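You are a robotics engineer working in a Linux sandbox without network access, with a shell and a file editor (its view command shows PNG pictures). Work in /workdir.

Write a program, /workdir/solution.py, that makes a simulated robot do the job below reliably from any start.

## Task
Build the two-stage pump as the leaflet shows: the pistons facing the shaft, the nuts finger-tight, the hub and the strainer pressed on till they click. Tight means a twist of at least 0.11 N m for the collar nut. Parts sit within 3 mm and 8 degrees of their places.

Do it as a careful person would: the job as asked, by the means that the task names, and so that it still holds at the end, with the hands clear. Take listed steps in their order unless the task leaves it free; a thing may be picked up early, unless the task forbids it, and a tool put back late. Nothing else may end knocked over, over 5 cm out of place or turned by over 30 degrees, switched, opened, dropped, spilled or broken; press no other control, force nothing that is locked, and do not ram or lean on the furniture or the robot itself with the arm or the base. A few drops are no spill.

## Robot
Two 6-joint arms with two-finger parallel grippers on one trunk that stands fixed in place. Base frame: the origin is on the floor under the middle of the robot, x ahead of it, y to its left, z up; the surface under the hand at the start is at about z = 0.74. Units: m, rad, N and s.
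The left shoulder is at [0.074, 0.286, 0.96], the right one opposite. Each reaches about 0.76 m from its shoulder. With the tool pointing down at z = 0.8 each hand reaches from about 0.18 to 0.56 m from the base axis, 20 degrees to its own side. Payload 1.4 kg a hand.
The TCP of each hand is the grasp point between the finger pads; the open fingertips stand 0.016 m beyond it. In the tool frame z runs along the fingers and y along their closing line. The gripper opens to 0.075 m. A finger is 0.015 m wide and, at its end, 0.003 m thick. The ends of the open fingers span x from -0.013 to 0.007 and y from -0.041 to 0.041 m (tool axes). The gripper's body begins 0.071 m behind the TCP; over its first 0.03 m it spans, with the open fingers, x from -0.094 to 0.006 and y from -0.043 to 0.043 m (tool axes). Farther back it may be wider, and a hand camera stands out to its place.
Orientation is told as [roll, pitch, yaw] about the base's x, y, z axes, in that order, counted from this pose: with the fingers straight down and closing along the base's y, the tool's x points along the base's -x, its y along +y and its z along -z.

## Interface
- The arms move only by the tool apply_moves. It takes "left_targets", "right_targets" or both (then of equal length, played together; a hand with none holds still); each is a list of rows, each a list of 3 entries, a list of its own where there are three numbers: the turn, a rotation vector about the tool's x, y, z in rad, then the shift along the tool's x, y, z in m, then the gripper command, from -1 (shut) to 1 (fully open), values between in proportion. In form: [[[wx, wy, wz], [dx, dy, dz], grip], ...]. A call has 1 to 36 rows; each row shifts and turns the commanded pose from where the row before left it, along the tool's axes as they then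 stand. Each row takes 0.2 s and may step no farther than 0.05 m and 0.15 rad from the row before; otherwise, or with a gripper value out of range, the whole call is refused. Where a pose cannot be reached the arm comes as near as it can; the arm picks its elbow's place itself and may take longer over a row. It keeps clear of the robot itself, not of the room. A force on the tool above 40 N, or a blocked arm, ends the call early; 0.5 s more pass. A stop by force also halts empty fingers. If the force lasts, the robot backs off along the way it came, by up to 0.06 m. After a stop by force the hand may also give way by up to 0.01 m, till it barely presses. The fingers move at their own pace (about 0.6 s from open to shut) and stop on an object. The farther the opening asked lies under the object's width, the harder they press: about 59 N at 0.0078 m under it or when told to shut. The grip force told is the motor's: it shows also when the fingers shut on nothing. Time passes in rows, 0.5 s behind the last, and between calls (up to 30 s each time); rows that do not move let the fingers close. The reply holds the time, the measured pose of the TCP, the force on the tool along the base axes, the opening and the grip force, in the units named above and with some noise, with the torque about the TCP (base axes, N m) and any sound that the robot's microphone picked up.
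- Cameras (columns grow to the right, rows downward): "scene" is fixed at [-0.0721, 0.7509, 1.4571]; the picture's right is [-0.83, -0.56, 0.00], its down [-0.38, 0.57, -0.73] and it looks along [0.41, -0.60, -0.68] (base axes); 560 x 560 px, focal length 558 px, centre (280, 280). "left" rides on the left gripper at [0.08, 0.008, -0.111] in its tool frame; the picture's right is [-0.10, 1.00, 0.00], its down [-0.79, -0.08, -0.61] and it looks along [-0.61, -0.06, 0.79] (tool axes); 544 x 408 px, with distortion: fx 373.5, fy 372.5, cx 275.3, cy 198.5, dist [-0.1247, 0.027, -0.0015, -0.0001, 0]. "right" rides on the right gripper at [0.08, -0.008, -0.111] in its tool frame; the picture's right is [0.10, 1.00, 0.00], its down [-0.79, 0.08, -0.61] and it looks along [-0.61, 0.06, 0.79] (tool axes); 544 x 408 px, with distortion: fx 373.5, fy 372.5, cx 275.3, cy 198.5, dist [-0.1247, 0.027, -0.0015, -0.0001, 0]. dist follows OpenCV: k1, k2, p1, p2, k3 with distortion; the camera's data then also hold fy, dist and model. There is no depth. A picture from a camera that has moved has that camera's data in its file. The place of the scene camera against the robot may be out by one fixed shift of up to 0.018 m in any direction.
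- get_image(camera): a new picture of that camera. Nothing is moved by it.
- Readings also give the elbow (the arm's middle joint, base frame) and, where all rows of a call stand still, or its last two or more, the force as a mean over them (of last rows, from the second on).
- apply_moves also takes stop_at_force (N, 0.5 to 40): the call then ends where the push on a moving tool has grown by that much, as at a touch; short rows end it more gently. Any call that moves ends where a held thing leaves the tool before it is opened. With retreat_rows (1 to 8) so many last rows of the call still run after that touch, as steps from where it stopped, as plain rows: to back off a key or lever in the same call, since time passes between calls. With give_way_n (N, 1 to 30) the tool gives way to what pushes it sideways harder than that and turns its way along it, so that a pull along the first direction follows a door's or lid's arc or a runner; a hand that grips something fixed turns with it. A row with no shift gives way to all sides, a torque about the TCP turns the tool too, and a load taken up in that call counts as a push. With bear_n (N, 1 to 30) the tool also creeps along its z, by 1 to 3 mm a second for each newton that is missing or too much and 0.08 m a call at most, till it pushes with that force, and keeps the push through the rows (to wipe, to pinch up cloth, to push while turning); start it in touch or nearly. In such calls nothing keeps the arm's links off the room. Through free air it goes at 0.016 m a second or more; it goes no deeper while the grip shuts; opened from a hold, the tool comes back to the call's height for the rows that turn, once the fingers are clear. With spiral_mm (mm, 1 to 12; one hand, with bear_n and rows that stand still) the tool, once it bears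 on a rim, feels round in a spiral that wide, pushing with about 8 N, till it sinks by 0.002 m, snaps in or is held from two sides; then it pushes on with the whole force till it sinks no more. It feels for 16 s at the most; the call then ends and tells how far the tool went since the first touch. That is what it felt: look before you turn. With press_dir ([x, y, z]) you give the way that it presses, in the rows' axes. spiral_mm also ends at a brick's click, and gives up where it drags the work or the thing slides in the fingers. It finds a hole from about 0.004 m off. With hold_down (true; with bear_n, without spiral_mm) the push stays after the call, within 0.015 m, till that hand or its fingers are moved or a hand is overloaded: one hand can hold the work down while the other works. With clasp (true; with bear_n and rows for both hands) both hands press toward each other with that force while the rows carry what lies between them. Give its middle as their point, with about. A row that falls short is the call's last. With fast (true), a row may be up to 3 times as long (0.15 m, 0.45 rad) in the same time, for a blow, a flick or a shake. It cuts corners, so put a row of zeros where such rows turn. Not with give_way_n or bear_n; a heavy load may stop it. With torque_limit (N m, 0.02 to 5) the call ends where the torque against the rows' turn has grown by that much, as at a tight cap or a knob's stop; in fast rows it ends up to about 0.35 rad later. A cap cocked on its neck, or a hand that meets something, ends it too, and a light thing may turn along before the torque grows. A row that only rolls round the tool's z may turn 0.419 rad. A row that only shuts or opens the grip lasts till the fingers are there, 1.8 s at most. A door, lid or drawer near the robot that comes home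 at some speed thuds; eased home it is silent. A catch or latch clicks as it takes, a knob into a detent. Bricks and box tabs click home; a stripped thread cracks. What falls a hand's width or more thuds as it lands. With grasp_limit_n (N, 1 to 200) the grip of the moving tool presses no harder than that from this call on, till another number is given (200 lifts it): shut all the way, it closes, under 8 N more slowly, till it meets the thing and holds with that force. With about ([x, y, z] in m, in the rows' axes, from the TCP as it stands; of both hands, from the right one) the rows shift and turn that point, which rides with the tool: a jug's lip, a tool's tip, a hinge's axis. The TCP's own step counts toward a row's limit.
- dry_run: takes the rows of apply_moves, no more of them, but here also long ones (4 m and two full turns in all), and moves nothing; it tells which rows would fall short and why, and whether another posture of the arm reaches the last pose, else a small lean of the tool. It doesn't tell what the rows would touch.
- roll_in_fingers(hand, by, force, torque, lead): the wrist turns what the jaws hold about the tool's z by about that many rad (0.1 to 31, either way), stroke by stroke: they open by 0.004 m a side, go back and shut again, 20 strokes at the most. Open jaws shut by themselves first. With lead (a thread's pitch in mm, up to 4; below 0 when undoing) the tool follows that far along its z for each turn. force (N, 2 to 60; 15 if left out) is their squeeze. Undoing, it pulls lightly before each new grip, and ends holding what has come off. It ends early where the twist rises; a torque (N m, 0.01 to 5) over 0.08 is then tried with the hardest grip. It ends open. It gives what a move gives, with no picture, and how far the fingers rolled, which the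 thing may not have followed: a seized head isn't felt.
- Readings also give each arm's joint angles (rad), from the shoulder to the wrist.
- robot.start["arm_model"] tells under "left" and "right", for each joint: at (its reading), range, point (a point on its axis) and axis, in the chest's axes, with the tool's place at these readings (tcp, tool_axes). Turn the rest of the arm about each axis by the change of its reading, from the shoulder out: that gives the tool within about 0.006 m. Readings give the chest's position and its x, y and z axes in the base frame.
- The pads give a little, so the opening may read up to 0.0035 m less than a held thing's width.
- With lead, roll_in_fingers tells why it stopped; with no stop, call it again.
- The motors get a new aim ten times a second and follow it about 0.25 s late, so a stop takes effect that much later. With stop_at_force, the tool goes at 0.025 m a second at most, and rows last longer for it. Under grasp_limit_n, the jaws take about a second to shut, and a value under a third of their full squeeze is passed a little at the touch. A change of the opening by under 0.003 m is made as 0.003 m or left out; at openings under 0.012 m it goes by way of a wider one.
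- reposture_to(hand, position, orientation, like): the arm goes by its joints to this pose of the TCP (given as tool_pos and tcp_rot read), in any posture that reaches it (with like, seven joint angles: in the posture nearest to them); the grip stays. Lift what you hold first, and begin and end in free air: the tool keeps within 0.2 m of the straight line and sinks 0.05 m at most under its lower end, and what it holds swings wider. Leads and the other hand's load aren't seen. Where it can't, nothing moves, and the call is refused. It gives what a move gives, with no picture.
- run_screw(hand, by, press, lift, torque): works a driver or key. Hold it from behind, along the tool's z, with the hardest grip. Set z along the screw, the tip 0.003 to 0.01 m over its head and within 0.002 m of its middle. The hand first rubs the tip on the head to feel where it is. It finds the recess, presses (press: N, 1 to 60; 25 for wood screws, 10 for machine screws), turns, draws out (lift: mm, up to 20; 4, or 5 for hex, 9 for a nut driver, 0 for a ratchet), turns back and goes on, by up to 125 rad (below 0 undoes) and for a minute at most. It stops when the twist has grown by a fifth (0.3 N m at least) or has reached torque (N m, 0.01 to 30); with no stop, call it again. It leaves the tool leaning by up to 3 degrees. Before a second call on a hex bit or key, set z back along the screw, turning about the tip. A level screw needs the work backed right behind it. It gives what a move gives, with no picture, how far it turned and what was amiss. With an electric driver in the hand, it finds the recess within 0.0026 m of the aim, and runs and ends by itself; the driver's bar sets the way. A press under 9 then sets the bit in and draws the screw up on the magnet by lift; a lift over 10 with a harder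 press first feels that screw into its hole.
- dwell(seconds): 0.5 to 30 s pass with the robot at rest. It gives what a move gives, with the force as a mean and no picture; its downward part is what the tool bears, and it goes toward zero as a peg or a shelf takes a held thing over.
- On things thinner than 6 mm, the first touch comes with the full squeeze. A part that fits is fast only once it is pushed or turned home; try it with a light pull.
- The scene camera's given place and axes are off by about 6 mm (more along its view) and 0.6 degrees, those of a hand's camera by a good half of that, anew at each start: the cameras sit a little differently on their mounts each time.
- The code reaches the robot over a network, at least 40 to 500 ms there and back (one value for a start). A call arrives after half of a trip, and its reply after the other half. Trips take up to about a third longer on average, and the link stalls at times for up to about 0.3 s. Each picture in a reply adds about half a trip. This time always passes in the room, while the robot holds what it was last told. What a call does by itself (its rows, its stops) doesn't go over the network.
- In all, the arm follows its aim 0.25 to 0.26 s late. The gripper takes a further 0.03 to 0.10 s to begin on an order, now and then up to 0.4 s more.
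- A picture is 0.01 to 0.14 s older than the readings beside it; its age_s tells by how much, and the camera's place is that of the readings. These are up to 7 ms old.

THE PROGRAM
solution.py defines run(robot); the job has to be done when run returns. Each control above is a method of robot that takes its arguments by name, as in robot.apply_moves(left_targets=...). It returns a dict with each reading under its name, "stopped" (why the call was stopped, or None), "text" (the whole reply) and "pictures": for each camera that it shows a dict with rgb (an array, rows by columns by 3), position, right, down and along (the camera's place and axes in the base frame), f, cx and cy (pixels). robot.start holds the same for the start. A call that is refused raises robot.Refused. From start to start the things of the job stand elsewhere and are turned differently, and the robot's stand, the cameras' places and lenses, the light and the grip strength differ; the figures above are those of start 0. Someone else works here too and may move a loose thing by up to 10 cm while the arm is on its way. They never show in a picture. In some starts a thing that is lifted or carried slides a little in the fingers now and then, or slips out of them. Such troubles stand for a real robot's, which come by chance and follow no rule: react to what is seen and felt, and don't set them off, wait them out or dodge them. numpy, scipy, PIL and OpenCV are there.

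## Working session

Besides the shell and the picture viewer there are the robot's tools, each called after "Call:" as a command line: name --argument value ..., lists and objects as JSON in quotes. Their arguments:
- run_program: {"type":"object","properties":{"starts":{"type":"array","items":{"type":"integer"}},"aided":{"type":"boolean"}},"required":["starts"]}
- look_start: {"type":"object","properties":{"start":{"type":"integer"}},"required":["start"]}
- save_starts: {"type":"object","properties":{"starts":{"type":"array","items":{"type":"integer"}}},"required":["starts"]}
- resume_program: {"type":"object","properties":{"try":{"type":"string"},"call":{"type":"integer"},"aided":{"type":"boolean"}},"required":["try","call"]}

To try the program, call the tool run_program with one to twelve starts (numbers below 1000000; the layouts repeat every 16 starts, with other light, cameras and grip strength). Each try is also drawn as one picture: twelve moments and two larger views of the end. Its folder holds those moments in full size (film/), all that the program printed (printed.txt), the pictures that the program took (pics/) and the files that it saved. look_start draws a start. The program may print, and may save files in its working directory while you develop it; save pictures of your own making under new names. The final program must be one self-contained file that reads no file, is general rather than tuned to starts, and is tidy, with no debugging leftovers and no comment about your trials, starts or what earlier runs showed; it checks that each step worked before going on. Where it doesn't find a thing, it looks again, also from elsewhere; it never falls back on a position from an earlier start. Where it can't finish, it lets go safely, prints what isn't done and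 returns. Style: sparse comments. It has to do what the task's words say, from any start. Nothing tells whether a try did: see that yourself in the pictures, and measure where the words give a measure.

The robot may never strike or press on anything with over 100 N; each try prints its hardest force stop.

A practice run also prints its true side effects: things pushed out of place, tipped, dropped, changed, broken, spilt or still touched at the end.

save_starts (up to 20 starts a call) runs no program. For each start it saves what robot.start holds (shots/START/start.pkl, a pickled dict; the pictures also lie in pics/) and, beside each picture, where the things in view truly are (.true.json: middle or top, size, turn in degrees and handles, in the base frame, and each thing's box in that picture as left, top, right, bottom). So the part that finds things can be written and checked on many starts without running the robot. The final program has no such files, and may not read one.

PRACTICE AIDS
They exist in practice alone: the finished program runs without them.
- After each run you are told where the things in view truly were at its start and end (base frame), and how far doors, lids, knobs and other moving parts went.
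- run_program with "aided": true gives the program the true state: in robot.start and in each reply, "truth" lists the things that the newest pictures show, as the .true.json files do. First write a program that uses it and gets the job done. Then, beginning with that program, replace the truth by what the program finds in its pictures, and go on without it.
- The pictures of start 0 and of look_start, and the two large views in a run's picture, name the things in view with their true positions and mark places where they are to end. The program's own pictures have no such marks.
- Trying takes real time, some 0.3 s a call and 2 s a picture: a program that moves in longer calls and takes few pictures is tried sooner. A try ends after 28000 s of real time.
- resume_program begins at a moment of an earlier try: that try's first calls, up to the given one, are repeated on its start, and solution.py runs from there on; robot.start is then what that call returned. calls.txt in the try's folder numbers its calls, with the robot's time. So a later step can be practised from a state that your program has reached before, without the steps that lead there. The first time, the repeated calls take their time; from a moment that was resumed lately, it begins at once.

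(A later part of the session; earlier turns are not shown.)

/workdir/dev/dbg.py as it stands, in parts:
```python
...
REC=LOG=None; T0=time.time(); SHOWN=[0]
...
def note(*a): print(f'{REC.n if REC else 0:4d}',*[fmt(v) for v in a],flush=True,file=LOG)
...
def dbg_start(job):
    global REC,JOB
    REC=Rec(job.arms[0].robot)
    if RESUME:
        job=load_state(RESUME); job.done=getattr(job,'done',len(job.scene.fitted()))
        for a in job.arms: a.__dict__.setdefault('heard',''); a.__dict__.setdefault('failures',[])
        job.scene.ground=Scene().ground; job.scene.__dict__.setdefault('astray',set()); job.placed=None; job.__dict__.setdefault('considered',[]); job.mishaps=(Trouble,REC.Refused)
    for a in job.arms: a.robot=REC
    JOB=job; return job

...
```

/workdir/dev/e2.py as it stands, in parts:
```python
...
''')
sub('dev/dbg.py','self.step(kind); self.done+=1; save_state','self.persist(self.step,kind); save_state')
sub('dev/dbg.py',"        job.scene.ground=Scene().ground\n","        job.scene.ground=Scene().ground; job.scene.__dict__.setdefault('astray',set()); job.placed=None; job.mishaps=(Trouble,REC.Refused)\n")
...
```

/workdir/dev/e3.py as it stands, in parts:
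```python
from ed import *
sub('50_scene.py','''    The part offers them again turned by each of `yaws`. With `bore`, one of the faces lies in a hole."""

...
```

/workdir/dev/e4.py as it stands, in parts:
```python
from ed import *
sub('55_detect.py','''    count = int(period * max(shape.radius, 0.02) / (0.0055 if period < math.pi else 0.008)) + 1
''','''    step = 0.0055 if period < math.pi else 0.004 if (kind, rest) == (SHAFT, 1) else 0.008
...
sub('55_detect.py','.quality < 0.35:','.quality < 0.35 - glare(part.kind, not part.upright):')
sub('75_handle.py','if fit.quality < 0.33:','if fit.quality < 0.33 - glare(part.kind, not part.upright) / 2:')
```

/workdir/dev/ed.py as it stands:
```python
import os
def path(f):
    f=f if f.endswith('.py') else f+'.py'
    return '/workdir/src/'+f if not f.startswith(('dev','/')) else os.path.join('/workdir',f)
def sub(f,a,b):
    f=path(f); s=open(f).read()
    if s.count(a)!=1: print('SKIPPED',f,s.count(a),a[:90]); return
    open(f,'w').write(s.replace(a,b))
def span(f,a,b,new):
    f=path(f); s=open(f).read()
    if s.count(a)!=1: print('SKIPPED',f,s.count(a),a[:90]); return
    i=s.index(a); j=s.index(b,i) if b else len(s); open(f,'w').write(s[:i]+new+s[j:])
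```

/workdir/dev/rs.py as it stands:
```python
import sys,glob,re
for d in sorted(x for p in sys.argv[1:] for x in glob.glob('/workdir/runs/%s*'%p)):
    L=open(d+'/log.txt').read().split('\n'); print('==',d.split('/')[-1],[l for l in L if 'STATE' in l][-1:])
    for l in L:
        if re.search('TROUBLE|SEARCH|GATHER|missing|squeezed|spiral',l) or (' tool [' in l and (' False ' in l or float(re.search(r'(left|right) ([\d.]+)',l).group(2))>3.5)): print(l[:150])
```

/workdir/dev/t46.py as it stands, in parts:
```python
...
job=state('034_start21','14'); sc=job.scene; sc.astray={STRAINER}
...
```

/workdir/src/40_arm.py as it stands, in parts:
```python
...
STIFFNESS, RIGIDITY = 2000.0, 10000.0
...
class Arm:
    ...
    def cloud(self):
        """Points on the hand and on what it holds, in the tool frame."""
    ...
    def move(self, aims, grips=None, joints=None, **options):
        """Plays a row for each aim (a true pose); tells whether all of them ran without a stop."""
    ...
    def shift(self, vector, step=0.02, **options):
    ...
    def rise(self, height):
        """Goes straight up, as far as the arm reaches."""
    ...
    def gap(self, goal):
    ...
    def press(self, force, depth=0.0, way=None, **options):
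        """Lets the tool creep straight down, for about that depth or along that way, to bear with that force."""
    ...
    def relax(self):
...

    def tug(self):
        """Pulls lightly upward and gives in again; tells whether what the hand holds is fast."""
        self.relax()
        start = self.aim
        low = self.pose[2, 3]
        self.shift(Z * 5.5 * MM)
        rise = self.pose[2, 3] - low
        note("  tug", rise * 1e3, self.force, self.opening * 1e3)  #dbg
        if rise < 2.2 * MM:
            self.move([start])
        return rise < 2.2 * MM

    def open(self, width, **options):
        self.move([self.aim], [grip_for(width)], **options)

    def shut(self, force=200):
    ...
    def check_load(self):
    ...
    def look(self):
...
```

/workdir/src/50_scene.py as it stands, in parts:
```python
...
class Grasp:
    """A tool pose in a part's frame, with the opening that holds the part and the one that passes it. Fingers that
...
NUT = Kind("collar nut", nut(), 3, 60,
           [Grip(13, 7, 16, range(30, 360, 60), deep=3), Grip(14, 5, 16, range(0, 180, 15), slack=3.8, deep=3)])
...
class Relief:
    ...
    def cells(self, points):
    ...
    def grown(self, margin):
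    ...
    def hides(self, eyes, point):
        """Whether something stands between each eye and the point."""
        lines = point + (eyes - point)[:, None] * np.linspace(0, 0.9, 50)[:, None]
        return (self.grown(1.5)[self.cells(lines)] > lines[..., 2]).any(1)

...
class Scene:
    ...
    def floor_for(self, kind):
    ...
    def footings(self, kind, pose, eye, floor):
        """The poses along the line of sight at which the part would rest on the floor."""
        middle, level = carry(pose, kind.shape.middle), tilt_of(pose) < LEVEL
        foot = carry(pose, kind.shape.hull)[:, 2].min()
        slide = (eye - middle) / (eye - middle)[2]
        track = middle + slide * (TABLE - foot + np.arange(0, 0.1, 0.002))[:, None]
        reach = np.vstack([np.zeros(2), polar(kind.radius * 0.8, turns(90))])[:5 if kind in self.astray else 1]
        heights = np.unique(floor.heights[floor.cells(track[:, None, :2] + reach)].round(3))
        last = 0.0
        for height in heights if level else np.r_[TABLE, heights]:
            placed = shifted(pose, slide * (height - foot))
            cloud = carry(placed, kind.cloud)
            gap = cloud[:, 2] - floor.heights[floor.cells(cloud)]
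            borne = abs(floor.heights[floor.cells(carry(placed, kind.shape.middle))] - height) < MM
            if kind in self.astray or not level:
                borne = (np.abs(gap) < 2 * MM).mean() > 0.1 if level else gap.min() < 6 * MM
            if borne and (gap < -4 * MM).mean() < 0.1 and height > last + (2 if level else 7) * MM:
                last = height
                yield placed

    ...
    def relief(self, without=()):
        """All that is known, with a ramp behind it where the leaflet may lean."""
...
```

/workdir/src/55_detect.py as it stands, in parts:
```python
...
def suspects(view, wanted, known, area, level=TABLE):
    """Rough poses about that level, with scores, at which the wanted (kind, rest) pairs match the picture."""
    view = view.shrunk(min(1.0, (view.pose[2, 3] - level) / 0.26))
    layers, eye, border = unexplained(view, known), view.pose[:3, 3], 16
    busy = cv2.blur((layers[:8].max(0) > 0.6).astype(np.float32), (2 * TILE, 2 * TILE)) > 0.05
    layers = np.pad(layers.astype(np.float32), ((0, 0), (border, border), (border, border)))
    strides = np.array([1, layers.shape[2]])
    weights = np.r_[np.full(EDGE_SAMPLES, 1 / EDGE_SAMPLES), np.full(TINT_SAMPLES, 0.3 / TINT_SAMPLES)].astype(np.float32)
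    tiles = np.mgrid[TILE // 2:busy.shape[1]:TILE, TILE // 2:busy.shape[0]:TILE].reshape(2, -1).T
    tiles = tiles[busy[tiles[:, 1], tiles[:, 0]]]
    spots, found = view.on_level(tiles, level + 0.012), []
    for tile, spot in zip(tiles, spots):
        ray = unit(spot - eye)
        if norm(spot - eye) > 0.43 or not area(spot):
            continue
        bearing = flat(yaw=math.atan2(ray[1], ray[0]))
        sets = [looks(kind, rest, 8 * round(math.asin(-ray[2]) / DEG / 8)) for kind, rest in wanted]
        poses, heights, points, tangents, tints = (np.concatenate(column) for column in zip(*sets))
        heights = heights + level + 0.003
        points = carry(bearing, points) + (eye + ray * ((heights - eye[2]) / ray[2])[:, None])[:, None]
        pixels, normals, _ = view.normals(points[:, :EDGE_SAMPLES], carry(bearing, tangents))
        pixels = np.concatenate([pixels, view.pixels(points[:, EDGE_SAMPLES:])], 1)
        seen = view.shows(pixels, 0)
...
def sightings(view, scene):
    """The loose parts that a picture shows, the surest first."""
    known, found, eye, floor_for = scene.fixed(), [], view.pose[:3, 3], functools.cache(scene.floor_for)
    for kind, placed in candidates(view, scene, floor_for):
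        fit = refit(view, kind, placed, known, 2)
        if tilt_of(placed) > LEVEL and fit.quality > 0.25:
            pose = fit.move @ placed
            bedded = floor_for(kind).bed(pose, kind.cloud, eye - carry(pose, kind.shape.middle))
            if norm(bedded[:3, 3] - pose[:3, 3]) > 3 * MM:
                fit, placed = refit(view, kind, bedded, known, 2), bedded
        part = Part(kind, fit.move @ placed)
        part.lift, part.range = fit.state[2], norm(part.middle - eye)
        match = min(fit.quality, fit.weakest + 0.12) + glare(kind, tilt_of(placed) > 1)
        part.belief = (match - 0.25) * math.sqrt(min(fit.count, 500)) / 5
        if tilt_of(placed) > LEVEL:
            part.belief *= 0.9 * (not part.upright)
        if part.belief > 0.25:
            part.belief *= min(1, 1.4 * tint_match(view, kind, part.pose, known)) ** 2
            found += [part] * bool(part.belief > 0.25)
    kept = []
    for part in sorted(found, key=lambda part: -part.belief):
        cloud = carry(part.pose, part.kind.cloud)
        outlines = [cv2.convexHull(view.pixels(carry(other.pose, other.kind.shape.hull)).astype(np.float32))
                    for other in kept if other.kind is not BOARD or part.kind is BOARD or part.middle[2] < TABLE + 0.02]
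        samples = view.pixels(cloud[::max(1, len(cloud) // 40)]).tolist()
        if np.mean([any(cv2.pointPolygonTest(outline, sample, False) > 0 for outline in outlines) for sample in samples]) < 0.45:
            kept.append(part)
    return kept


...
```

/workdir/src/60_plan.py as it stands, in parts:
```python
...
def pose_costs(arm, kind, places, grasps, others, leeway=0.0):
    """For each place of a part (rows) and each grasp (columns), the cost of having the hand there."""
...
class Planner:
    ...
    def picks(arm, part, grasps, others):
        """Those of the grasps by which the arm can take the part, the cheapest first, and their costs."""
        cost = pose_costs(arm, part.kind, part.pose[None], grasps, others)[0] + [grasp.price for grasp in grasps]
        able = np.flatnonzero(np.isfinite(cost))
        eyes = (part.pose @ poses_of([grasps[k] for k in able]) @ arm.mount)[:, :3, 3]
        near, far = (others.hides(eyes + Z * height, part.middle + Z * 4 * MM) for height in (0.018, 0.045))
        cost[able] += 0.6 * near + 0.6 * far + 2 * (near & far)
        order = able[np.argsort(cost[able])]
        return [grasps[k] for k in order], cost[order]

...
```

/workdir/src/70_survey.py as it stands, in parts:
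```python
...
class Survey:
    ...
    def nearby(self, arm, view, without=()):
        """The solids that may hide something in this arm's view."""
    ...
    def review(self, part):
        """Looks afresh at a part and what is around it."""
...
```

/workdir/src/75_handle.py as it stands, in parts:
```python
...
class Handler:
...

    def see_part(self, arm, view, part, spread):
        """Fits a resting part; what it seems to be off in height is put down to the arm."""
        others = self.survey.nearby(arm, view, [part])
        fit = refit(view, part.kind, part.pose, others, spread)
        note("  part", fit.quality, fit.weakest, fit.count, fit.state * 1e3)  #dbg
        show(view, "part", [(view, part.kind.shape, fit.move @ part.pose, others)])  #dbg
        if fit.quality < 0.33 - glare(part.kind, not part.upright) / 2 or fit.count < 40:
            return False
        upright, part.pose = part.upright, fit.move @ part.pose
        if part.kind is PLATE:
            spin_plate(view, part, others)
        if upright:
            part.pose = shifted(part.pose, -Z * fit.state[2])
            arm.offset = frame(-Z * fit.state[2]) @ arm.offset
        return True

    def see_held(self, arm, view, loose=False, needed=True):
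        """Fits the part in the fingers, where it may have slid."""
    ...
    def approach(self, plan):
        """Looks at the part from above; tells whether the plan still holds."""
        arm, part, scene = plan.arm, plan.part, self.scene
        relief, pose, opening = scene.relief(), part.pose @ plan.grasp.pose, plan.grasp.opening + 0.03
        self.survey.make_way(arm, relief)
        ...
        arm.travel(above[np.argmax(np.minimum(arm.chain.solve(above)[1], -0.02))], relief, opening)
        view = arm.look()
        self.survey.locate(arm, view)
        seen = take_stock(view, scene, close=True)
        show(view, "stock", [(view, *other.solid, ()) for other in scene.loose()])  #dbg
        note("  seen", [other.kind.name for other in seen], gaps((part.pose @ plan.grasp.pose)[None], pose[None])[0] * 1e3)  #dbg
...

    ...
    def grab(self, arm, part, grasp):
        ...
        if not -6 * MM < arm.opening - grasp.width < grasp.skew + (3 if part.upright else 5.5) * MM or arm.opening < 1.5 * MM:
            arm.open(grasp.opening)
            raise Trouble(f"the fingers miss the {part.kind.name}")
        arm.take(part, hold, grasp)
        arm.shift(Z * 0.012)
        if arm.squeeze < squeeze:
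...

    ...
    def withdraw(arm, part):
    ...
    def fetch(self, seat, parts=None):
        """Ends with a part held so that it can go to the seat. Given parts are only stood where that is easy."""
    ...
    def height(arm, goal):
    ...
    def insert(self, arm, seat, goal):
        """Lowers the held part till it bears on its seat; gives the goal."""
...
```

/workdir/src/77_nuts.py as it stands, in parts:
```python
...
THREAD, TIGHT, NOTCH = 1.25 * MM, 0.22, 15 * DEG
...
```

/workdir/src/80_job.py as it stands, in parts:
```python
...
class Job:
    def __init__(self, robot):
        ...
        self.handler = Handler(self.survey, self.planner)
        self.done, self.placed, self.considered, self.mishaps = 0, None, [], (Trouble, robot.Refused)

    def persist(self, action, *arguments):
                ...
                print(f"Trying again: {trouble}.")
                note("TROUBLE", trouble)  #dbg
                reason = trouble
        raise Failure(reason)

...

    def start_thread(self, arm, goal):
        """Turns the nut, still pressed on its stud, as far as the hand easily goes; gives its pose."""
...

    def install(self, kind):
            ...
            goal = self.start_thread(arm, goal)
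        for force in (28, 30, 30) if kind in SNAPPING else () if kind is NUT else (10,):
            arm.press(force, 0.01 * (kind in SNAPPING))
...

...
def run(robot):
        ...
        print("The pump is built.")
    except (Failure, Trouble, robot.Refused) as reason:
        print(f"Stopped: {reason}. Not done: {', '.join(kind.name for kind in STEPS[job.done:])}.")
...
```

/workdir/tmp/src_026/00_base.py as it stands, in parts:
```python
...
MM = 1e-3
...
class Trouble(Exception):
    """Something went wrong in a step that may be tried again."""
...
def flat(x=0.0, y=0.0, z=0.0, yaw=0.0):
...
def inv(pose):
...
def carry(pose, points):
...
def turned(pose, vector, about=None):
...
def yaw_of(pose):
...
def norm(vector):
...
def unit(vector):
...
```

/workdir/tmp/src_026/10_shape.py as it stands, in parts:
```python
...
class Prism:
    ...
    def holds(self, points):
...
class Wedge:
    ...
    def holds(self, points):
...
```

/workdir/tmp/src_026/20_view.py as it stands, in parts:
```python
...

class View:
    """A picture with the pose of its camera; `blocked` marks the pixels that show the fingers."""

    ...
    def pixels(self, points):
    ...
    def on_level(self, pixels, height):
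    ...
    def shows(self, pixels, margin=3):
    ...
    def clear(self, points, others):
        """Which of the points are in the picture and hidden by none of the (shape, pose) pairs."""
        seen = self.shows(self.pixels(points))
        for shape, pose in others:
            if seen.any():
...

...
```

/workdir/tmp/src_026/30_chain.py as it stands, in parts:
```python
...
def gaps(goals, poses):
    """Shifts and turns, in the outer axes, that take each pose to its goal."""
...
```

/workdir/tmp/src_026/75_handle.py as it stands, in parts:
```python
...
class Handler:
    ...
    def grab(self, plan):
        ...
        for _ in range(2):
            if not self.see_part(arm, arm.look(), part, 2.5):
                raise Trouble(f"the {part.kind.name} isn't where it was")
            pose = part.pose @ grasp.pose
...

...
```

```bash
cd /workdir/dev; cat > e50.py <<'E'
from ed import *
sub('20_view','''class View:
''','''def behind_trunk(eyes, points):
    """Whether the edge of the trunk's plate hides each point from its eye."""
    above, depth = eyes[..., 2] - 0.87, eyes[..., 2] - points[..., 2]
    edge = eyes + (points - eyes) * (above / np.maximum(depth, MM))[..., None]
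    return (above > 0) & (depth > above) & (edge[..., 0] < 0.176) & (np.abs(edge[..., 1]) < 0.45)


class View:
''')
sub('20_view','''        seen = self.shows(self.pixels(points))
        for shape''','''        seen = self.shows(self.pixels(points)) & ~behind_trunk(self.pose[:3, 3], points)
        for shape''')
sub('50_scene','''        return (self.grown(1.5)[self.cells(lines)] > lines[..., 2]).any(1)''','''        return (self.grown(1.5)[self.cells(lines)] > lines[..., 2]).any(1) | behind_trunk(eyes, point)''')
sub('60_plan','0.6 * near + 0.6 * far + 2 * (near & far)','0.6 * near + 0.6 * far + 2.8 * (near & far)')
sub('55_detect','''    tiles = tiles[busy[tiles[:, 1], tiles[:, 0]]]
    spots, found = view.on_level(tiles, level + 0.012), []
    for tile, spot in zip(tiles, spots):
        ray = unit(spot - eye)
        if norm(spot - eye) > 0.43 or not area(spot):
''','''    found = []
    for tile, spot in zip(tiles, view.on_level(tiles, level + 0.012)):
        ray = unit(spot - eye)
        if not busy[tile[1], tile[0]] or norm(spot - eye) > 0.43 or not area(spot):
''')
sub('50_scene','''            if kind in self.astray or not level:
                borne = (np.abs(gap) < 2 * MM).mean() > 0.1 if level else gap.min() < 6 * MM
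''','''            if not level:
                borne = gap.min() < 6 * MM
            elif kind in self.astray:
                borne = (np.abs(gap[cloud[:, 2] < height + 2 * MM]) < 2.5 * MM).mean() > 0.4
''')
sub('55_detect','''            part.belief *= 0.9 * (not part.upright)
''','''            afloat = -floor_for(kind).rise(part.pose[None], kind.cloud, 1.5)[0]
            part.belief *= 0.9 * (not part.upright) * np.clip(1.6 - afloat / (8 * MM), 0.3, 1)
''')
# hidden parts
sub('75_handle','''    def see_part(self, arm, view, part, spread):
        """Fits a resting part; what it seems to be off in height is put down to the arm."""
        others = self.survey.nearby(arm, view, [part])
''','''    def see_part(self, arm, view, part, spread):
        """Fits a resting part and tells whether it may still be there; its error in height is put down to the arm."""
        others = self.survey.nearby(arm, view, [part])
        if view.clear(carry(part.pose, part.kind.crown), others).mean() < 0.3:
            note("  hidden")  #dbg
            return True
''')
sub('75_handle','''            view = arm.look()
            shown = view.clear(carry(part.pose, part.kind.crown), self.survey.nearby(arm, view, [part])).mean()
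            if shown > 0.3 and not self.see_part(arm, view, part, 2.5):
''','''            if not self.see_part(arm, arm.look(), part, 2.5):
''')
sub('75_handle','''            arm.open(grasp.opening)
            raise Trouble(f"the fingers miss''','''            arm.open(grasp.opening)
            self.withdraw(arm, part)
            self.survey.review(part)
            raise Trouble(f"the fingers miss''')
# tug
span('40_arm','    def tug(self):','    def open(','''    def tug(self):
        """Pulls lightly upward and gives in again; tells whether what the hand holds is fast."""
        self.relax()
        low = self.pose[2, 3]
        for step in (5.5, 3, 3, 3, 3):
            self.shift(Z * step * MM)
            note("  tug", (self.pose[2, 3] - low) * 1e3, self.force, self.opening * 1e3)  #dbg
            if self.pose[2, 3] - low > 3.5 * MM:
                return False
            if self.force[2] < -6.5:
                break
        self.shift(Z * self.force[2] / STIFFNESS)
        return True

''')
span('80_job','    def start_thread(','        for force in (28','''    def start_thread(self, arm, seat, start):
        """Sets the nut on its stud and turns it as far as the hand easily goes; gives its pose once it holds."""
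        handler, steps = self.handler, [-Z * k * NOTCH for k in range(1, 9)]
        for _ in range(3):
            goal = handler.insert(arm, seat, start)
            slide = gaps(goal[None], (arm.pose @ arm.hold)[None])[0, :3] * [1, 1, 0]
            if norm(slide) > 2.5 * MM:
                arm.shift(slide)
                arm.press(6, 0.003)
                note("  slid", handler.height(arm, goal) * 1e3, gaps(goal[None], (arm.pose @ arm.hold)[None])[0] * 1e3, arm.force)  #dbg
            cost = pose_costs(arm, NUT, np.array([turned(arm.pose @ arm.hold, step) for step in steps]),
                              [Grasp(inv(arm.hold), 0.013, 0.021)], self.scene.relief([arm.load]))[:, 0]
            aims = [turned(arm.aim, step, goal[:3, 3]) for step, able in zip(steps, np.cumprod(cost < 6)) if able]
            if aims:
                arm.move(aims, torque_limit=TIGHT)
            pose = flat(*goal[:2, 3], goal[2, 3] + handler.height(arm, goal), yaw_of(arm.pose @ arm.hold))
            if arm.tug() and pose[2, 3] > goal[2, 3] + 2 * MM:
                return pose
            arm.rise(0.012)
            arm.check_load()
            handler.see_held(arm, arm.look(), loose=True)
        raise Trouble("the nut doesn't take the thread")

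    def install(self, kind):
        """Puts a part in its place; gives it and the arm that did."""
        handler, seat = self.handler, self.seat(kind)
        plan = handler.fetch(seat)
        arm, part = plan.arm, plan.part
        arm.heard = ""
        goal = (self.start_thread if kind is NUT else handler.insert)(arm, seat, plan.goal)
''')
sub('80_job','''        self.done, self.placed, self.considered, self.mishaps = 0, None, [], (Trouble, robot.Refused)
''','''        self.done, self.placed, self.considered = 0, None, []
        self.mishaps = (Trouble, robot.Refused, ValueError, IndexError, cv2.error)
''')
sub('80_job','''                note("TROUBLE", trouble)  #dbg
''','''                note("TROUBLE", trouble, "" if isinstance(trouble, Trouble) else __import__("traceback").format_exc())  #dbg
''')
sub('80_job','except (Failure, Trouble, robot.Refused) as reason:','except (Failure, *job.mishaps) as reason:')
sub('dev/dbg.py','job.mishaps=(Trouble,REC.Refused)','job.mishaps=(Trouble,REC.Refused,ValueError,IndexError,cv2.error)')
E
python e50.py; python t46.py 2>&1 | cut -c1-200
```

```text
-- 643
  tilt 0->0 q 0.52 weak 0.46 n 297 [422. 327. 766.] gap -0.1
  tilt 0->0 q 0.52 weak 0.46 n 297 [422. 327. 766.] gap -0.1
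  tilt 144->142 q 0.46 weak 0.27 n 221 [437. 326. 769.] gap -3.1
  tilt 36->38 q 0.51 weak 0.39 n 197 [440. 325. 764.] gap -0.4
  tilt 180->179 q 0.56 weak 0.46 n 297 [425. 327. 777.] gap 10.5
[('suction strainer', np.float64(0.9), [422.0, 327.0, 766.0], 0.0)]
-- 645
  tilt 0->0 q 0.71 weak 0.66 n 150 [420. 327. 766.] gap 0.3
  tilt 0->0 q 0.71 weak 0.66 n 150 [420. 327. 766.] gap 0.3
[('suction strainer', np.float64(1.1), [420.0, 327.0, 766.0], 0.0)]
-- 685
  tilt 0->0 q 0.52 weak 0.45 n 299 [426. 325. 765.] gap -0.7
  tilt 36->39 q 0.51 weak 0.24 n 179 [441. 324. 767.] gap 2.1
  tilt 0->0 q 0.52 weak 0.45 n 299 [426. 325. 765.] gap -0.7
  tilt 144->142 q 0.44 weak 0.29 n 219 [441. 329. 767.] gap -4.4
  tilt 180->179 q 0.54 weak 0.42 n 296 [428. 325. 777.] gap 10.5
[('suction strainer', np.float64(0.9), [426.0, 325.0, 765.0], 0.0)]
-- 687
  tilt 0->0 q 0.78 weak 0.73 n 144 [423. 325. 766.] gap -0.2
  tilt 0->0 q 0.78 weak 0.73 n 144 [423. 325. 766.] gap -0.2
[('suction strainer', np.float64(1.3), [423.0, 325.0, 766.0], 0.0)]
-- 730
  tilt 0->0 q 0.49 weak 0.45 n 297 [424. 328. 766.] gap -0.3
  tilt 0->0 q 0.49 weak 0.45 n 297 [424. 328. 766.] gap -0.3
  tilt 144->143 q 0.48 weak 0.38 n 220 [440. 332. 765.] gap -6.3
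  tilt 36->38 q 0.51 weak 0.33 n 194 [442. 326. 763.] gap -1.3
  tilt 180->179 q 0.54 weak 0.45 n 298 [425. 328. 777.] gap 10.7
[('suction strainer', np.float64(0.8), [424.0, 328.0, 766.0], 0.0)]
```

```bash
cd /workdir/dev; python - <<'E'
from ed import *
sub('80_job','if arm.tug() and pose[2, 3] > goal[2, 3] + 2 * MM:','if arm.tug():')
E
cd ..; for r in 20 21; do grep -B7 -A3 "can't reach" runs/034_start$r/log.txt | cut -c1-160; n=$(grep "can't reach" runs/034_start$r/log.txt | head -1 | awk '{print $1}'); egrep -A1 "^($((n-1))|$n) " runs/034_start$r/mycalls.txt | cut -c1-420; done
```

```text
 308   fitted piston element 0.641 186 [-0.2 0.3 0.1 -7.8 -0.4 9.9] [-40.4 -23.7 52.9 -3.3 10.0 -2608.1]
 308 STATE 6 real 488 s sim 437
 308 piston element right 3.62 True tool [27.8 -0.0] [0.478 -0.370 0.753] 24
 311   seen piston element [0.7 -3.0 -0.0 -0.0 0.0 -12.6]
 313   part 0.628 0.596 212 [-0.2 -0.0 2.6 -0.0 0.0 -2.9]
 316   closed 23.6 24 0 [0.8 0.3 0.1 -3.0 2.9 -1.9] [1.1 1.6 2.4]
 318   held 0.657 166 [-0.5 0.0 0.5 -0.2 -7.8 -5.0] wide 0.665 [-1.0 0.0 0.9 -0.3 -12.8 -5.2]
 318 TROUBLE the right arm can't reach there
 320   held 0.711 175 [-0.0 -0.1 0.0 -0.9 -2.5 -14.3] wide 0.714 [-0.1 -0.1 0.1 -1.7 -4.4 -14.8]
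 322   down 3.15
 325 piston element right 2.69 False tool [-0.000 -0.000] [0.441 -0.321 0.753] 24
317 apply_moves right rows 1 {} cpu 0.00 wall 0.75 sim 0.8 | [0.4672, -0.3784, 0.7776] [2.1, 0.6, -2.5] [-0.01, -0.02, 0.02] op 0.0236 |  
      lead [2.0 -1.2 2.3 2.7 -5.9 -1.7]
318 get_image  rows 0 {'camera': 'right'} cpu 0.00 wall 0.77 sim 0.0 | None None None op None |  
319 apply_moves right rows 18 {} cpu 0.43 wall 5.07 sim 4.7 | [0.4288, -0.327, 0.7833] [0.8, 0.1, -0.6] [-0.04, 0.02, -0.01] op 0.0236 |  
 218   home -1.7 [-1.2 -1.5 7.0] 
 223   pump 0.566 431 [0.2 0.1 -0.8 7.4 14.5 1.4] [0.4 0.3 0.3 2.9 4.0 2.5]
 223   fitted piston element 0.566 139 [-0.0 -0.0 -0.1 0.0 -6.5 -8.2] [40.7 -23.5 52.7 -1.7 -6.4 -531.8]
 223 STATE 5 real 359 s sim 383
 223 piston element right 3.17 True tool [24.2 0.0] [0.213 0.006 0.753] 24
 225   pump 0.491 199 [-1.4 -0.5 0.7 1.1 -9.0 3.0] [0.5 0.9 0.7 4.5 7.1 4.4]
 225   seen piston element [-0.4 1.8 -0.0 0.0 -0.0 -21.0]
 226 TROUBLE the right arm can't reach there
 226 piston element right 3.24 False tool [-0.000 -0.000] [0.203 -0.348 0.753] 24
 228   seen piston element collar nut [2.8 -1.4 0.0 -0.0 -0.0 2.7]
 230   part 0.674 0.656 199 [-0.0 0.2 0.5 -0.0 -0.0 2.7]
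225 get_image  rows 0 {'camera': 'right'} cpu 0.00 wall 1.54 sim 0.0 | None None None op None |  
226 apply_moves right rows 4 {} cpu 0.86 wall 1.40 sim 2.2 | [0.2215, 0.0117, 0.7968] [-0.1, -2.1, 0.8] [0.0, -0.02, 0.02] op 0.0325 |  ["right hand out of reach, approached as far as the arm can: row 4 (row 4: the arm would meet the robot's body; short by 0.004 m and 0.0 rad)"]
      lead [-0.9 1.2 -1.7 2.2 -0.1 -3.7]
```

```bash
cd /workdir; ./mk dbg
```

```text
2828 lines
```

Call:
run_program --starts '[35,27,29,32,42,30]'

```text
start 35: the program ran to its end; ended at 1971 s after 1014 calls; force stops 0; side effects: none; picture: runs/035_start35/film.png
truly, at the start (base frame, m): drive shaft middle [0.639, 0.323, 0.79], turned 78.0 degrees; idler gear middle [0.186, -0.061, 0.761], turned -23.0 degrees; port plate middle [0.373, 0.344, 0.749], turned -51.0 degrees; eccentric bearing middle [0.382, -0.162, 0.747], turned 130.0 degrees; piston element middle [0.37, -0.463, 0.753], turned -179.0 degrees; piston element middle [0.305, -0.138, 0.753], turned 104.0 degrees; piston element middle [0.2, 0.045, 0.753], turned 90.0 degrees; bearing carrier middle [0.22, 0.134, 0.749], turned 0.0 degrees; shaft bearing middle [0.374, 0.117, 0.745], turned -73.0 degrees; bronze spacer middle [0.46, -0.268, 0.745], turned -102.0 degrees; drive spider middle [0.465, -0.364, 0.745], turned 89.0 degrees; collar nut middle [0.288, -0.217, 0.748], turned -60.0 degrees; collar nut middle [0.572, -0.147, 0.748], turned 90.0 degrees; collar nut middle [0.231, -0.129, 0.748], turned -88.0 degrees; coupling hub middle [0.522, -0.062, 0.752], turned 102.0 degrees; suction strainer middle [0.636, 0.2, 0.766], turned 101.0 degrees
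truly, at the end (base frame, m): port plate middle [0.4, 0.001, 0.793], turned -90.0 degrees; piston element middle [0.4, 0.042, 0.805], turned 91.0 degrees; piston element middle [0.363, -0.021, 0.805], turned -150.0 degrees; bearing carrier middle [0.399, 0.012, 0.828], turned -90.0 degrees; shaft bearing middle [0.4, 0.0, 0.832], turned -25.0 degrees; drive spider middle [0.4, 0.001, 0.868], turned 171.0 degrees; collar nut middle [0.441, -0.024, 0.834], turned 101.0 degrees; collar nut middle [0.4, 0.047, 0.834], turned 8.0 degrees; collar nut middle [0.359, -0.024, 0.834], turned -154.0 degrees; coupling hub middle [0.4, 0.0, 0.861], turned 111.0 degrees; suction strainer middle [0.312, 0.0, 0.799], turned 71.0 degrees; gear board middle [0.39, 0.19, 0.75], turned -90.0 degrees
Trying again: the drive shaft doesn't go into its place.
Trying again: the piston element has slipped out.
Trying again: the piston element isn't seen in the hand.
Trying again: the fingers meet something by the piston element.
The pump is built.

start 27: the program ran to its end; ended at 1529 s after 837 calls; force stops 0; side effects: none; picture: runs/035_start27/film.png
truly, at the start (base frame, m): drive shaft middle [0.446, -0.183, 0.753], turned 176.0 degrees; idler gear middle [0.295, -0.152, 0.761], turned -137.0 degrees; port plate middle [0.27, 0.396, 0.749], turned 84.0 degrees; eccentric bearing middle [0.524, -0.015, 0.747], turned -92.0 degrees; piston element middle [0.297, 0.05, 0.753], turned -142.0 degrees; piston element middle [0.299, -0.432, 0.753], turned 24.0 degrees; piston element middle [0.481, -0.372, 0.753], turned 36.0 degrees; bearing carrier middle [0.424, 0.43, 0.749], turned -124.0 degrees; shaft bearing middle [0.53, -0.186, 0.745], turned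 -10.0 degrees; bronze spacer middle [0.271, -0.015, 0.745], turned -78.0 degrees; drive spider middle [0.198, -0.274, 0.745], turned 15.0 degrees; collar nut middle [0.259, -0.221, 0.748], turned -166.0 degrees; collar nut middle [0.455, -0.28, 0.748], turned 173.0 degrees; collar nut middle [0.61, -0.231, 0.748], turned 69.0 degrees; coupling hub middle [0.394, -0.292, 0.752], turned 76.0 degrees; suction strainer middle [0.214, 0.078, 0.766], turned 4.0 degrees
truly, at the end (base frame, m): drive shaft middle [0.4, 0.0, 0.811], turned 24.0 degrees; idler gear middle [0.4, -0.031, 0.781], turned -78.0 degrees; port plate middle [0.4, 0.0, 0.793], turned -90.0 degrees; piston element middle [0.364, -0.021, 0.805], turned -150.0 degrees; piston element middle [0.4, 0.041, 0.805], turned 91.0 degrees; piston element middle [0.436, -0.021, 0.805], turned -30.0 degrees; bearing carrier middle [0.411, -0.006, 0.828], turned 150.0 degrees; shaft bearing middle [0.4, 0.0, 0.832], turned 25.0 degrees; bronze spacer middle [0.4, 0.0, 0.842], turned 149.0 degrees; drive spider middle [0.4, 0.0, 0.868], turned 115.0 degrees; collar nut middle [0.359, -0.024, 0.834], turned 131.0 degrees; collar nut middle [0.441, -0.024, 0.834], turned 55.0 degrees; collar nut middle [0.4, 0.047, 0.834], turned 10.0 degrees; coupling hub middle [0.4, 0.0, 0.861], turned 114.0 degrees; suction strainer middle [0.312, 0.0, 0.799], turned 52.0 degrees; gear board middle [0.39, 0.19, 0.75], turned -90.0 degrees
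The pump is built.

start 29: the program ran to its end; ended at 1237 s after 790 calls; force stops 0; side effects: none; picture: runs/035_start29/film.png
truly, at the start (base frame, m): drive shaft middle [0.267, 0.073, 0.79], turned 112.0 degrees; idler gear middle [0.528, 0.068, 0.771], turned 133.0 degrees; port plate middle [0.306, 0.505, 0.749], turned -30.0 degrees; eccentric bearing middle [0.4, -0.282, 0.747], turned 95.0 degrees; piston element middle [0.346, -0.103, 0.753], turned 3.0 degrees; piston element middle [0.243, -0.084, 0.753], turned -86.0 degrees; piston element middle [0.306, -0.342, 0.753], turned 159.0 degrees; bearing carrier middle [0.566, 0.382, 0.749], turned -139.0 degrees; shaft bearing middle [0.427, -0.174, 0.745], turned 92.0 degrees; bronze spacer middle [0.665, -0.138, 0.745], turned 12.0 degrees; drive spider middle [0.354, -0.218, 0.745], turned -168.0 degrees; collar nut middle [0.326, -0.024, 0.748], turned -146.0 degrees; collar nut middle [0.29, -0.069, 0.748], turned -178.0 degrees; collar nut middle [0.479, -0.219, 0.748], turned -15.0 degrees; coupling hub middle [0.51, -0.142, 0.752], turned 56.0 degrees; suction strainer middle [0.452, -0.059, 0.766], turned -60.0 degrees
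truly, at the end (base frame, m): drive shaft middle [0.45, 0.05, 0.811], turned 119.0 degrees; port plate middle [0.45, 0.05, 0.793], turned -90.0 degrees; piston element middle [0.487, 0.029, 0.805], turned -30.0 degrees; piston element middle [0.45, 0.092, 0.805], turned 90.0 degrees; piston element middle [0.414, 0.029, 0.805], turned -150.0 degrees; bearing carrier middle [0.46, 0.045, 0.828], turned 150.0 degrees; shaft bearing middle [0.45, 0.05, 0.832], turned 117.0 degrees; drive spider middle [0.45, 0.051, 0.868], turned -164.0 degrees; collar nut middle [0.491, 0.026, 0.834], turned 112.0 degrees; collar nut middle [0.45, 0.097, 0.834], turned 57.0 degrees; collar nut middle [0.409, 0.026, 0.834], turned -108.0 degrees; coupling hub middle [0.45, 0.05, 0.861], turned 76.0 degrees; suction strainer middle [0.362, 0.05, 0.799], turned 20.0 degrees; gear board middle [0.44, 0.24, 0.75], turned -90.0 degrees
The pump is built.

start 32: the program ran to its end; ended at 1316 s after 761 calls; force stops 0; side effects: none; picture: runs/035_start32/film.png
truly, at the start (base frame, m): drive shaft middle [0.294, 0.129, 0.79], turned 65.0 degrees; idler gear middle [0.321, 0.374, 0.761], turned 130.0 degrees; port plate middle [0.28, 0.492, 0.749], turned -88.0 degrees; eccentric bearing middle [0.313, -0.054, 0.747], turned 33.0 degrees; piston element middle [0.382, 0.215, 0.753], turned 21.0 degrees; piston element middle [0.342, -0.166, 0.753], turned -36.0 degrees; piston element middle [0.601, -0.124, 0.753], turned 172.0 degrees; bearing carrier middle [0.457, 0.439, 0.749], turned 111.0 degrees; shaft bearing middle [0.471, -0.149, 0.745], turned -145.0 degrees; bronze spacer middle [0.408, -0.377, 0.745], turned 14.0 degrees; drive spider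 middle [0.625, 0.061, 0.745], turned 163.0 degrees; collar nut middle [0.482, -0.05, 0.748], turned 54.0 degrees; collar nut middle [0.408, -0.242, 0.748], turned 174.0 degrees; collar nut middle [0.653, -0.078, 0.748], turned 11.0 degrees; coupling hub middle [0.276, 0.036, 0.752], turned 98.0 degrees; suction strainer middle [0.254, 0.24, 0.766], turned -84.0 degrees
truly, at the end (base frame, m): idler gear middle [0.45, 0.07, 0.781], turned 36.0 degrees; port plate middle [0.451, 0.1, 0.793], turned -90.0 degrees; piston element middle [0.487, 0.079, 0.805], turned -30.0 degrees; piston element middle [0.45, 0.142, 0.805], turned 89.0 degrees; bearing carrier middle [0.441, 0.094, 0.828], turned 30.0 degrees; shaft bearing middle [0.45, 0.1, 0.832], turned -121.0 degrees; drive spider middle [0.45, 0.1, 0.868], turned -75.0 degrees; collar nut middle [0.491, 0.076, 0.834], turned -65.0 degrees; collar nut middle [0.409, 0.076, 0.834], turned 72.0 degrees; collar nut middle [0.45, 0.147, 0.834], turned -49.0 degrees; coupling hub middle [0.45, 0.1, 0.861], turned 106.0 degrees; gear board middle [0.44, 0.29, 0.75], turned -90.0 degrees
The pump is built.

start 42: the program ran to its end; ended at 1722 s after 985 calls; force stops 0; side effects: none; picture: runs/035_start42/film.png
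truly, at the start (base frame, m): drive shaft middle [0.631, 0.097, 0.79], turned -40.0 degrees; idler gear middle [0.477, 0.145, 0.771], turned -172.0 degrees; port plate middle [0.364, 0.5, 0.749], turned -141.0 degrees; eccentric bearing middle [0.481, -0.111, 0.747], turned 178.0 degrees; piston element middle [0.431, -0.191, 0.753], turned 67.0 degrees; piston element middle [0.324, -0.004, 0.753], turned -73.0 degrees; piston element middle [0.315, -0.263, 0.753], turned 85.0 degrees; bearing carrier middle [0.342, 0.123, 0.749], turned -177.0 degrees; shaft bearing middle [0.308, -0.165, 0.745], turned -176.0 degrees; bronze spacer middle [0.538, -0.344, 0.745], turned 44.0 degrees; drive spider middle [0.571, -0.243, 0.745], turned 46.0 degrees; collar nut middle [0.645, -0.157, 0.748], turned 23.0 degrees; collar nut middle [0.637, -0.003, 0.748], turned -157.0 degrees; collar nut middle [0.525, -0.185, 0.748], turned 151.0 degrees; coupling hub middle [0.607, -0.076, 0.752], turned -52.0 degrees; suction strainer middle [0.501, 0.442, 0.766], turned -132.0 degrees
truly, at the end (base frame, m): drive shaft middle [0.5, 0.05, 0.811], turned -48.0 degrees; port plate middle [0.5, 0.05, 0.793], turned -91.0 degrees; piston element middle [0.501, 0.092, 0.805], turned 90.0 degrees; piston element middle [0.464, 0.029, 0.805], turned -149.0 degrees; bearing carrier middle [0.511, 0.044, 0.828], turned 150.0 degrees; shaft bearing middle [0.5, 0.05, 0.832], turned -150.0 degrees; bronze spacer middle [0.5, 0.05, 0.842], turned 103.0 degrees; collar nut middle [0.459, 0.026, 0.834], turned -9.0 degrees; collar nut middle [0.5, 0.097, 0.834], turned 45.0 degrees; coupling hub middle [0.5, 0.05, 0.861], turned -33.0 degrees; suction strainer middle [0.412, 0.05,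 0.8], turned 176.0 degrees
Trying again: the nut isn't tight on the carrier.
Trying again: the nut doesn't run freely.
Trying again: the nut doesn't run freely.
Trying again: the nut doesn't run freely.
Trying again: the shaft bearing doesn't go into its place.
The pump is built.

start 30: the program ran to its end; ended at 440 s after 155 calls; force stops 0; side effects: none; picture: runs/035_start30/film.png
truly, at the start (base frame, m): drive shaft middle [0.227, 0.158, 0.79], turned 148.0 degrees; idler gear middle [0.548, 0.054, 0.761], turned 108.0 degrees; port plate middle [0.286, 0.496, 0.749], turned 122.0 degrees; eccentric bearing middle [0.397, -0.045, 0.747], turned 6.0 degrees; piston element middle [0.461, -0.041, 0.753], turned -49.0 degrees; piston element middle [0.32, -0.213, 0.753], turned -37.0 degrees; piston element middle [0.549, -0.282, 0.753], turned -162.0 degrees; bearing carrier middle [0.502, 0.439, 0.749], turned -40.0 degrees; shaft bearing middle [0.545, 0.093, 0.745], turned 174.0 degrees; bronze spacer middle [0.284, -0.121, 0.745], turned -106.0 degrees; drive spider middle [0.538, -0.023, 0.745], turned -85.0 degrees; collar nut middle [0.352, -0.262, 0.748], turned -139.0 degrees; collar nut middle [0.359, -0.11, 0.748], turned -127.0 degrees; collar nut middle [0.55, -0.142, 0.748], turned 19.0 degrees; coupling hub middle [0.55, 0.253, 0.752], turned -149.0 degrees; suction strainer middle [0.218, 0.028, 0.766], turned -68.0 degrees
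truly, at the end (base frame, m): drive shaft middle [0.188, 0.067, 0.753], turned -103.0 degrees; idler gear middle [0.4, 0.07, 0.781], turned 162.0 degrees; port plate middle [0.286, 0.496, 0.749], turned 122.0 degrees; eccentric bearing middle [0.397, -0.045, 0.747], turned 6.0 degrees; piston element middle [0.461, -0.041, 0.753], turned -49.0 degrees; piston element middle [0.32, -0.213, 0.753], turned -37.0 degrees; piston element middle [0.549, -0.282, 0.753], turned -162.0 degrees; bearing carrier middle [0.502, 0.439, 0.749], turned -40.0 degrees; shaft bearing middle [0.545, 0.093, 0.745], turned 174.0 degrees; bronze spacer middle [0.284, -0.121, 0.745], turned -106.0 degrees; drive spider middle [0.538, -0.023, 0.745], turned -85.0 degrees; collar nut middle [0.352, -0.262, 0.748], turned -139.0 degrees; collar nut middle [0.359, -0.11, 0.748], turned -127.0 degrees; collar nut middle [0.55, -0.142, 0.748], turned 19.0 degrees; coupling hub middle [0.55, 0.253, 0.752], turned -149.0 degrees; gear board middle [0.39, 0.29, 0.75], turned -90.0 degrees
 _dst->cols == 1) && _src->cols + _src->rows - 1 == _dst->rows + _dst->cols - 1 && (CV_MAT_TYPE(_src->type) == CV_32FC2 || CV_MAT_TYPE(_src->type) == CV_64FC2) && (CV_MAT_TYPE(_dst->type) == CV_32FC2 || CV_MAT_TYPE(_dst->type) == CV_64FC2) in function 'cvUndistortPointsInternal'
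.
Trying again: OpenCV(4.12.0) /io/opencv/modules/calib3d/src/undistort.dispatch.cpp:347: error: (-215:Assertion failed) CV_IS_MAT(_src) && CV_IS_MAT(_dst) && (_src->rows == 1 || _src->cols == 1) && (_dst->rows == 1 || _dst->cols == 1) && _src->cols + _src->rows - 1 == _dst->rows + _dst->cols - 1 && (CV_MAT_TYPE(_src->type) == CV_32FC2 || CV_MAT_TYPE(_src->type) == CV_64FC2) && (CV_MAT_TYPE(_dst->type) == CV_32FC2 || CV_MAT_TYPE(_dst->type) == CV_64FC2) in function 'cvUndistortPointsInternal'
.
Trying again: OpenCV(4.12.0) /io/opencv/modules/calib3d/src/undistort.dispatch.cpp:347: error: (-215:Assertion failed) CV_IS_MAT(_src) && CV_IS_MAT(_dst) && (_src->rows == 1 || _src->cols == 1) && (_dst->rows == 1 || _dst->cols == 1) && _src->cols + _src->rows - 1 == _dst->rows + _dst->cols - 1 && (CV_MAT_TYPE(_src->type) == CV_32FC2 || CV_MAT_TYPE(_src->type) == CV_64FC2) && (CV_MAT_TYPE(_dst->type) == CV_32FC2 || CV_MAT_TYPE(_dst->type) == CV_64FC2) in function 'cvUndistortPointsInternal'
.
Trying again: OpenCV(4.12.0) /io/opencv/modules/calib3d/src/undistort.dispatch.cpp:347: error: (-215:Assertion failed) CV_IS_MAT(_src) && CV_IS_MAT(_dst) && (_src->rows == 1 || _src->cols == 1) && (_dst->rows == 1 || _dst->cols == 1) && _src->cols + _src->rows - 1 == _dst->rows + _dst->cols - 1 && (CV_MAT_TYPE(_src->type) == CV_32FC2 || CV_MAT_TYPE(_src->type) == CV_64FC2) && (CV_MAT_TYPE(_dst->type) == CV_32FC2 || CV_MAT_TYPE(_dst->type) == CV_64FC2) in function 'cvUndistortPointsInternal'
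.
Stopped: OpenCV(4.12.0) /io/opencv/modules/calib3d/src/undistort.dispatch.cpp:347: error: (-215:Assertion failed) CV_IS_MAT(_src) && CV_IS_MAT(_dst) && (_src->rows == 1 || _src->cols == 1) && (_dst->rows == 1 || _dst->cols == 1) && _src->cols + _src->rows - 1 == _dst->rows + _dst->cols - 1 && (CV_MAT_TYPE(_src->type) == CV_32FC2 || CV_MAT_TYPE(_src->type) == CV_64FC2) && (CV_MAT_TYPE(_dst->type) == CV_32FC2 || CV_MAT_TYPE(_dst->type) == CV_64FC2) in function 'cvUndistortPointsInternal'
. Not done: drive shaft, port plate, eccentric bearing, piston element, piston element, piston element, bearing carrier, collar nut, collar nut, collar nut, shaft bearing, bronze spacer, coupling hub, suction strainer, drive spider.
```

```bash
cd /workdir; python dev/rs.py 035_start35 035_start27 035_start29 035_start32 035_start42 035_start30 | cut -c1-140; grep -A25 -m1 "TROUBLE OpenCV" runs/035_start30/log.txt | cut -c1-150 | grep -v "\^\^"
```

```text
== 035_start27 [' 836 STATE 16 real 1478 s sim 1.52e+03']
  73 missing coupling hub collar nut
 125 drive shaft right 10.3 False tool [36.8 -2.3] [0.453 -0.180 0.752] 15
 365 SEARCH bearing carrier [0.403 0.426 0.750]
 367 SEARCH bearing carrier [0.418 0.414 0.750]
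 824   spiral 4.16 [-0.9 -0.8 9.0] the right tool went since the first touch: [0.0006, 0.0017, -0.0034]
== 035_start29 [' 789 STATE 16 real 1349 s sim 1.23e+03']
  73 missing collar nut
 622 bronze spacer right 4.09 True tool [31.2 0.0] [0.665 -0.167 0.745] 24
== 035_start30 [' 119 STATE 1 real 293 s sim 306']
  73 missing drive shaft
 129 TROUBLE the drive shaft has slipped out 
 130 SEARCH drive shaft [0.294 0.138 0.858]
 142 drive shaft right 10.9 False tool [41.2 -2.3] [0.190 0.073 0.758] 15
 146 TROUBLE OpenCV(4.12.0) /io/opencv/modules/calib3d/src/undistort.dispatch.cpp:347: error: (-215:Assertion failed) CV_IS_MAT(_src) && CV_
 146 drive shaft right 10.9 False tool [41.2 -2.3] [0.190 0.073 0.758] 15
 148 TROUBLE OpenCV(4.12.0) /io/opencv/modules/calib3d/src/undistort.dispatch.cpp:347: error: (-215:Assertion failed) CV_IS_MAT(_src) && CV_
 148 drive shaft right 10.9 False tool [41.2 -2.3] [0.190 0.073 0.758] 15
 150 TROUBLE OpenCV(4.12.0) /io/opencv/modules/calib3d/src/undistort.dispatch.cpp:347: error: (-215:Assertion failed) CV_IS_MAT(_src) && CV_
 150 drive shaft right 10.9 False tool [41.2 -2.3] [0.190 0.073 0.758] 15
 152 TROUBLE OpenCV(4.12.0) /io/opencv/modules/calib3d/src/undistort.dispatch.cpp:347: error: (-215:Assertion failed) CV_IS_MAT(_src) && CV_
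 152 drive shaft right 10.9 False tool [41.2 -2.3] [0.190 0.073 0.758] 15
 154 TROUBLE OpenCV(4.12.0) /io/opencv/modules/calib3d/src/undistort.dispatch.cpp:347: error: (-215:Assertion failed) CV_IS_MAT(_src) && CV_
== 035_start32 [' 760 STATE 16 real 1357 s sim 1.31e+03']
 273 piston element right 2.4 False tool [-0.000 0.000] [0.338 -0.170 0.753] 24
 327 SEARCH bearing carrier [0.458 0.456 0.750]
 465 collar nut right 5.37 True tool [36.8 -0.0] [0.652 -0.085 0.748] 13
 697 drive spider left 8.76 False tool [35.3 -0.0] [0.624 0.055 0.746] 6.3
 747   spiral 4.11 [-1.8 1.7 8.6] the left tool went since the first touch: [0.002, 0.0005, -0.0038]
== 035_start35 ['1013 STATE 16 real 1880 s sim 1.96e+03']
  73 missing drive shaft idler gear
 107 missing piston element
 169   spiral 16.6 [-3.1 0.9 7.5] the left tool went since the first touch: [-0.0002, 0.0001, -0.0006]
 190   spiral 16.6 [-5.2 3.2 7.9] the left tool went since the first touch: [0.001, -0.0001, -0.0001]
 211   spiral 15.2 [-2.0 1.1 9.2] the left tool went since the first touch: [-0.0006, 0.0001, -0.0009]
 232   spiral 15.8 [0.4 -0.4 6.4] the left tool went since the first touch: [-0.0014, -0.0014, -0.0006]
 235 TROUBLE the drive shaft doesn't go into its place 
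 281   spiral 15.4 [-1.3 0.5 6.4] the left tool went since the first touch: [0.0004, 0.0, -0.0002]
 416 TROUBLE the piston element has slipped out 
 417 SEARCH piston element [0.391 -0.042 0.881]
 425 piston element right 5.11 False tool [-13.9 -0.0] [0.207 0.049 0.753] 39.1
 433 TROUBLE the piston element isn't seen in the hand 
 440 piston element right 2.56 False tool [-0.000 -0.000] [0.399 -0.420 0.753] 24
 501 piston element right 9.29 False tool [-39.8 -0.8] [0.434 -0.126 0.753] 39.1
 503 piston element right 12.3 False tool [-39.8 1.7] [0.433 -0.127 0.754] 39.1
 505 piston element right 12.4 False tool [-39.8 2.8] [0.432 -0.127 0.754] 39.1
 512 TROUBLE the fingers meet something by the piston element 
 513 piston element right 12.5 False tool [26.9 -0.9] [0.432 -0.125 0.754] 39.1
 534 piston element right 2.8 False tool [0.4 24.1] [0.404 -0.179 0.757] 24
 536 SEARCH piston element [0.409 -0.177 0.757]
 573 SEARCH bearing carrier [0.245 0.146 0.750]
 905   spiral 11.2 [-1.1 0.2 9.3] the left tool went since the first touch: [0.0001, 0.0004, -0.0004]
 926   spiral 10.2 [1.1 -1.3 6.1] the left tool went since the first touch: [-0.0001, -0.0007, -0.0005]
 947   spiral 11.1 [-0.8 0.1 10.8] the left tool went since the first touch: [0.0001, -0.0002, -0.0002]
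 962   spiral 1.59 [-3.0 2.2 2.6] the left tool went since the first touch: [0.0024, -0.0027, -0.0097]
== 035_start42 [' 983 STATE 16 real 2257 s sim 1.72e+03']
  72 missing drive shaft collar nut
 275   spiral -1.48 [0.100 0.200 1.300] the left tool went since the first touch: [0.0027, -0.0011, -0.0413]
 284 SEARCH piston element [0.306 -0.268 0.753]
 312 piston element right 3.09 False tool [-0.000 -0.000] [0.427 -0.194 0.753] 24
 470 TROUBLE the nut isn't tight on the carrier 
 550 TROUBLE the nut doesn't run freely 
 571 collar nut right 8.28 False tool [31.6 19.6] [0.633 -0.008 0.748] 13
 574 collar nut right 5.59 True tool [36.8 0.0] [0.633 -0.008 0.748] 13
 576 collar nut right 8.27 False tool [31.6 19.6] [0.636 -0.007 0.748] 13
 578 collar nut right 5.99 True tool [36.8 0.0] [0.634 -0.006 0.748] 13
 633 TROUBLE the nut doesn't run freely 
 651 TROUBLE the nut doesn't run freely 
 750   spiral 9.59 [-2.7 1.1 6.8] the left tool went since the first touch: [-0.0002, -0.0002, 0.0001]
 760   spiral 9.5 [-0.3 1.3 10.5] the left tool went since the first touch: [-0.0002, -0.0004, 0.0]
 770   spiral 9.58 [0.8 0.6 9.3] the left tool went since the first touch: [-0.0002, 0.0002, 0.0003]
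 782   spiral 9.97 [-2.5 -0.3 7.6] the left tool went since the first touch: [0.0, 0.0005, 0.0006]
 785 TROUBLE the shaft bearing doesn't go into its place 
 969   spiral 4.54 [-2.1 -0.5 3.8] the right tool went since the first touch: [0.003, 0.0011, -0.0051]
 146 TROUBLE OpenCV(4.12.0) /io/opencv/modules/calib3d/src/undistort.dispatch.cpp:347: error: (-215:Assertion failed) CV_IS_MAT(_src) && CV_IS_MAT(_ds
 Traceback (most recent call last):
  File "solution.py", line 2602, in persist
    return action(*arguments)
  File "solution.py", line 2694, in step
    self.placed = self.install(kind)
  File "solution.py", line 2675, in install
    plan = handler.fetch(seat)
  File "solution.py", line 2335, in fetch
    if not self.approach(plan):
  File "solution.py", line 2205, in approach
    seen = take_stock(view, scene, close=True)
  File "solution.py", line 1534, in take_stock
    for new in sightings(view, scene):
  File "solution.py", line 1503, in sightings
    for kind, placed in candidates(view, scene, floor_for):
  File "solution.py", line 1489, in candidates
    found += suspects(view, astray, known, lambda spot: scene.floor.grown(15)[scene.floor.cells(spot)] > level - 0.02, level)
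  File "solution.py", line 1392, in suspects
    for tile, spot in zip(tiles, view.on_level(tiles, level + 0.012)):
```

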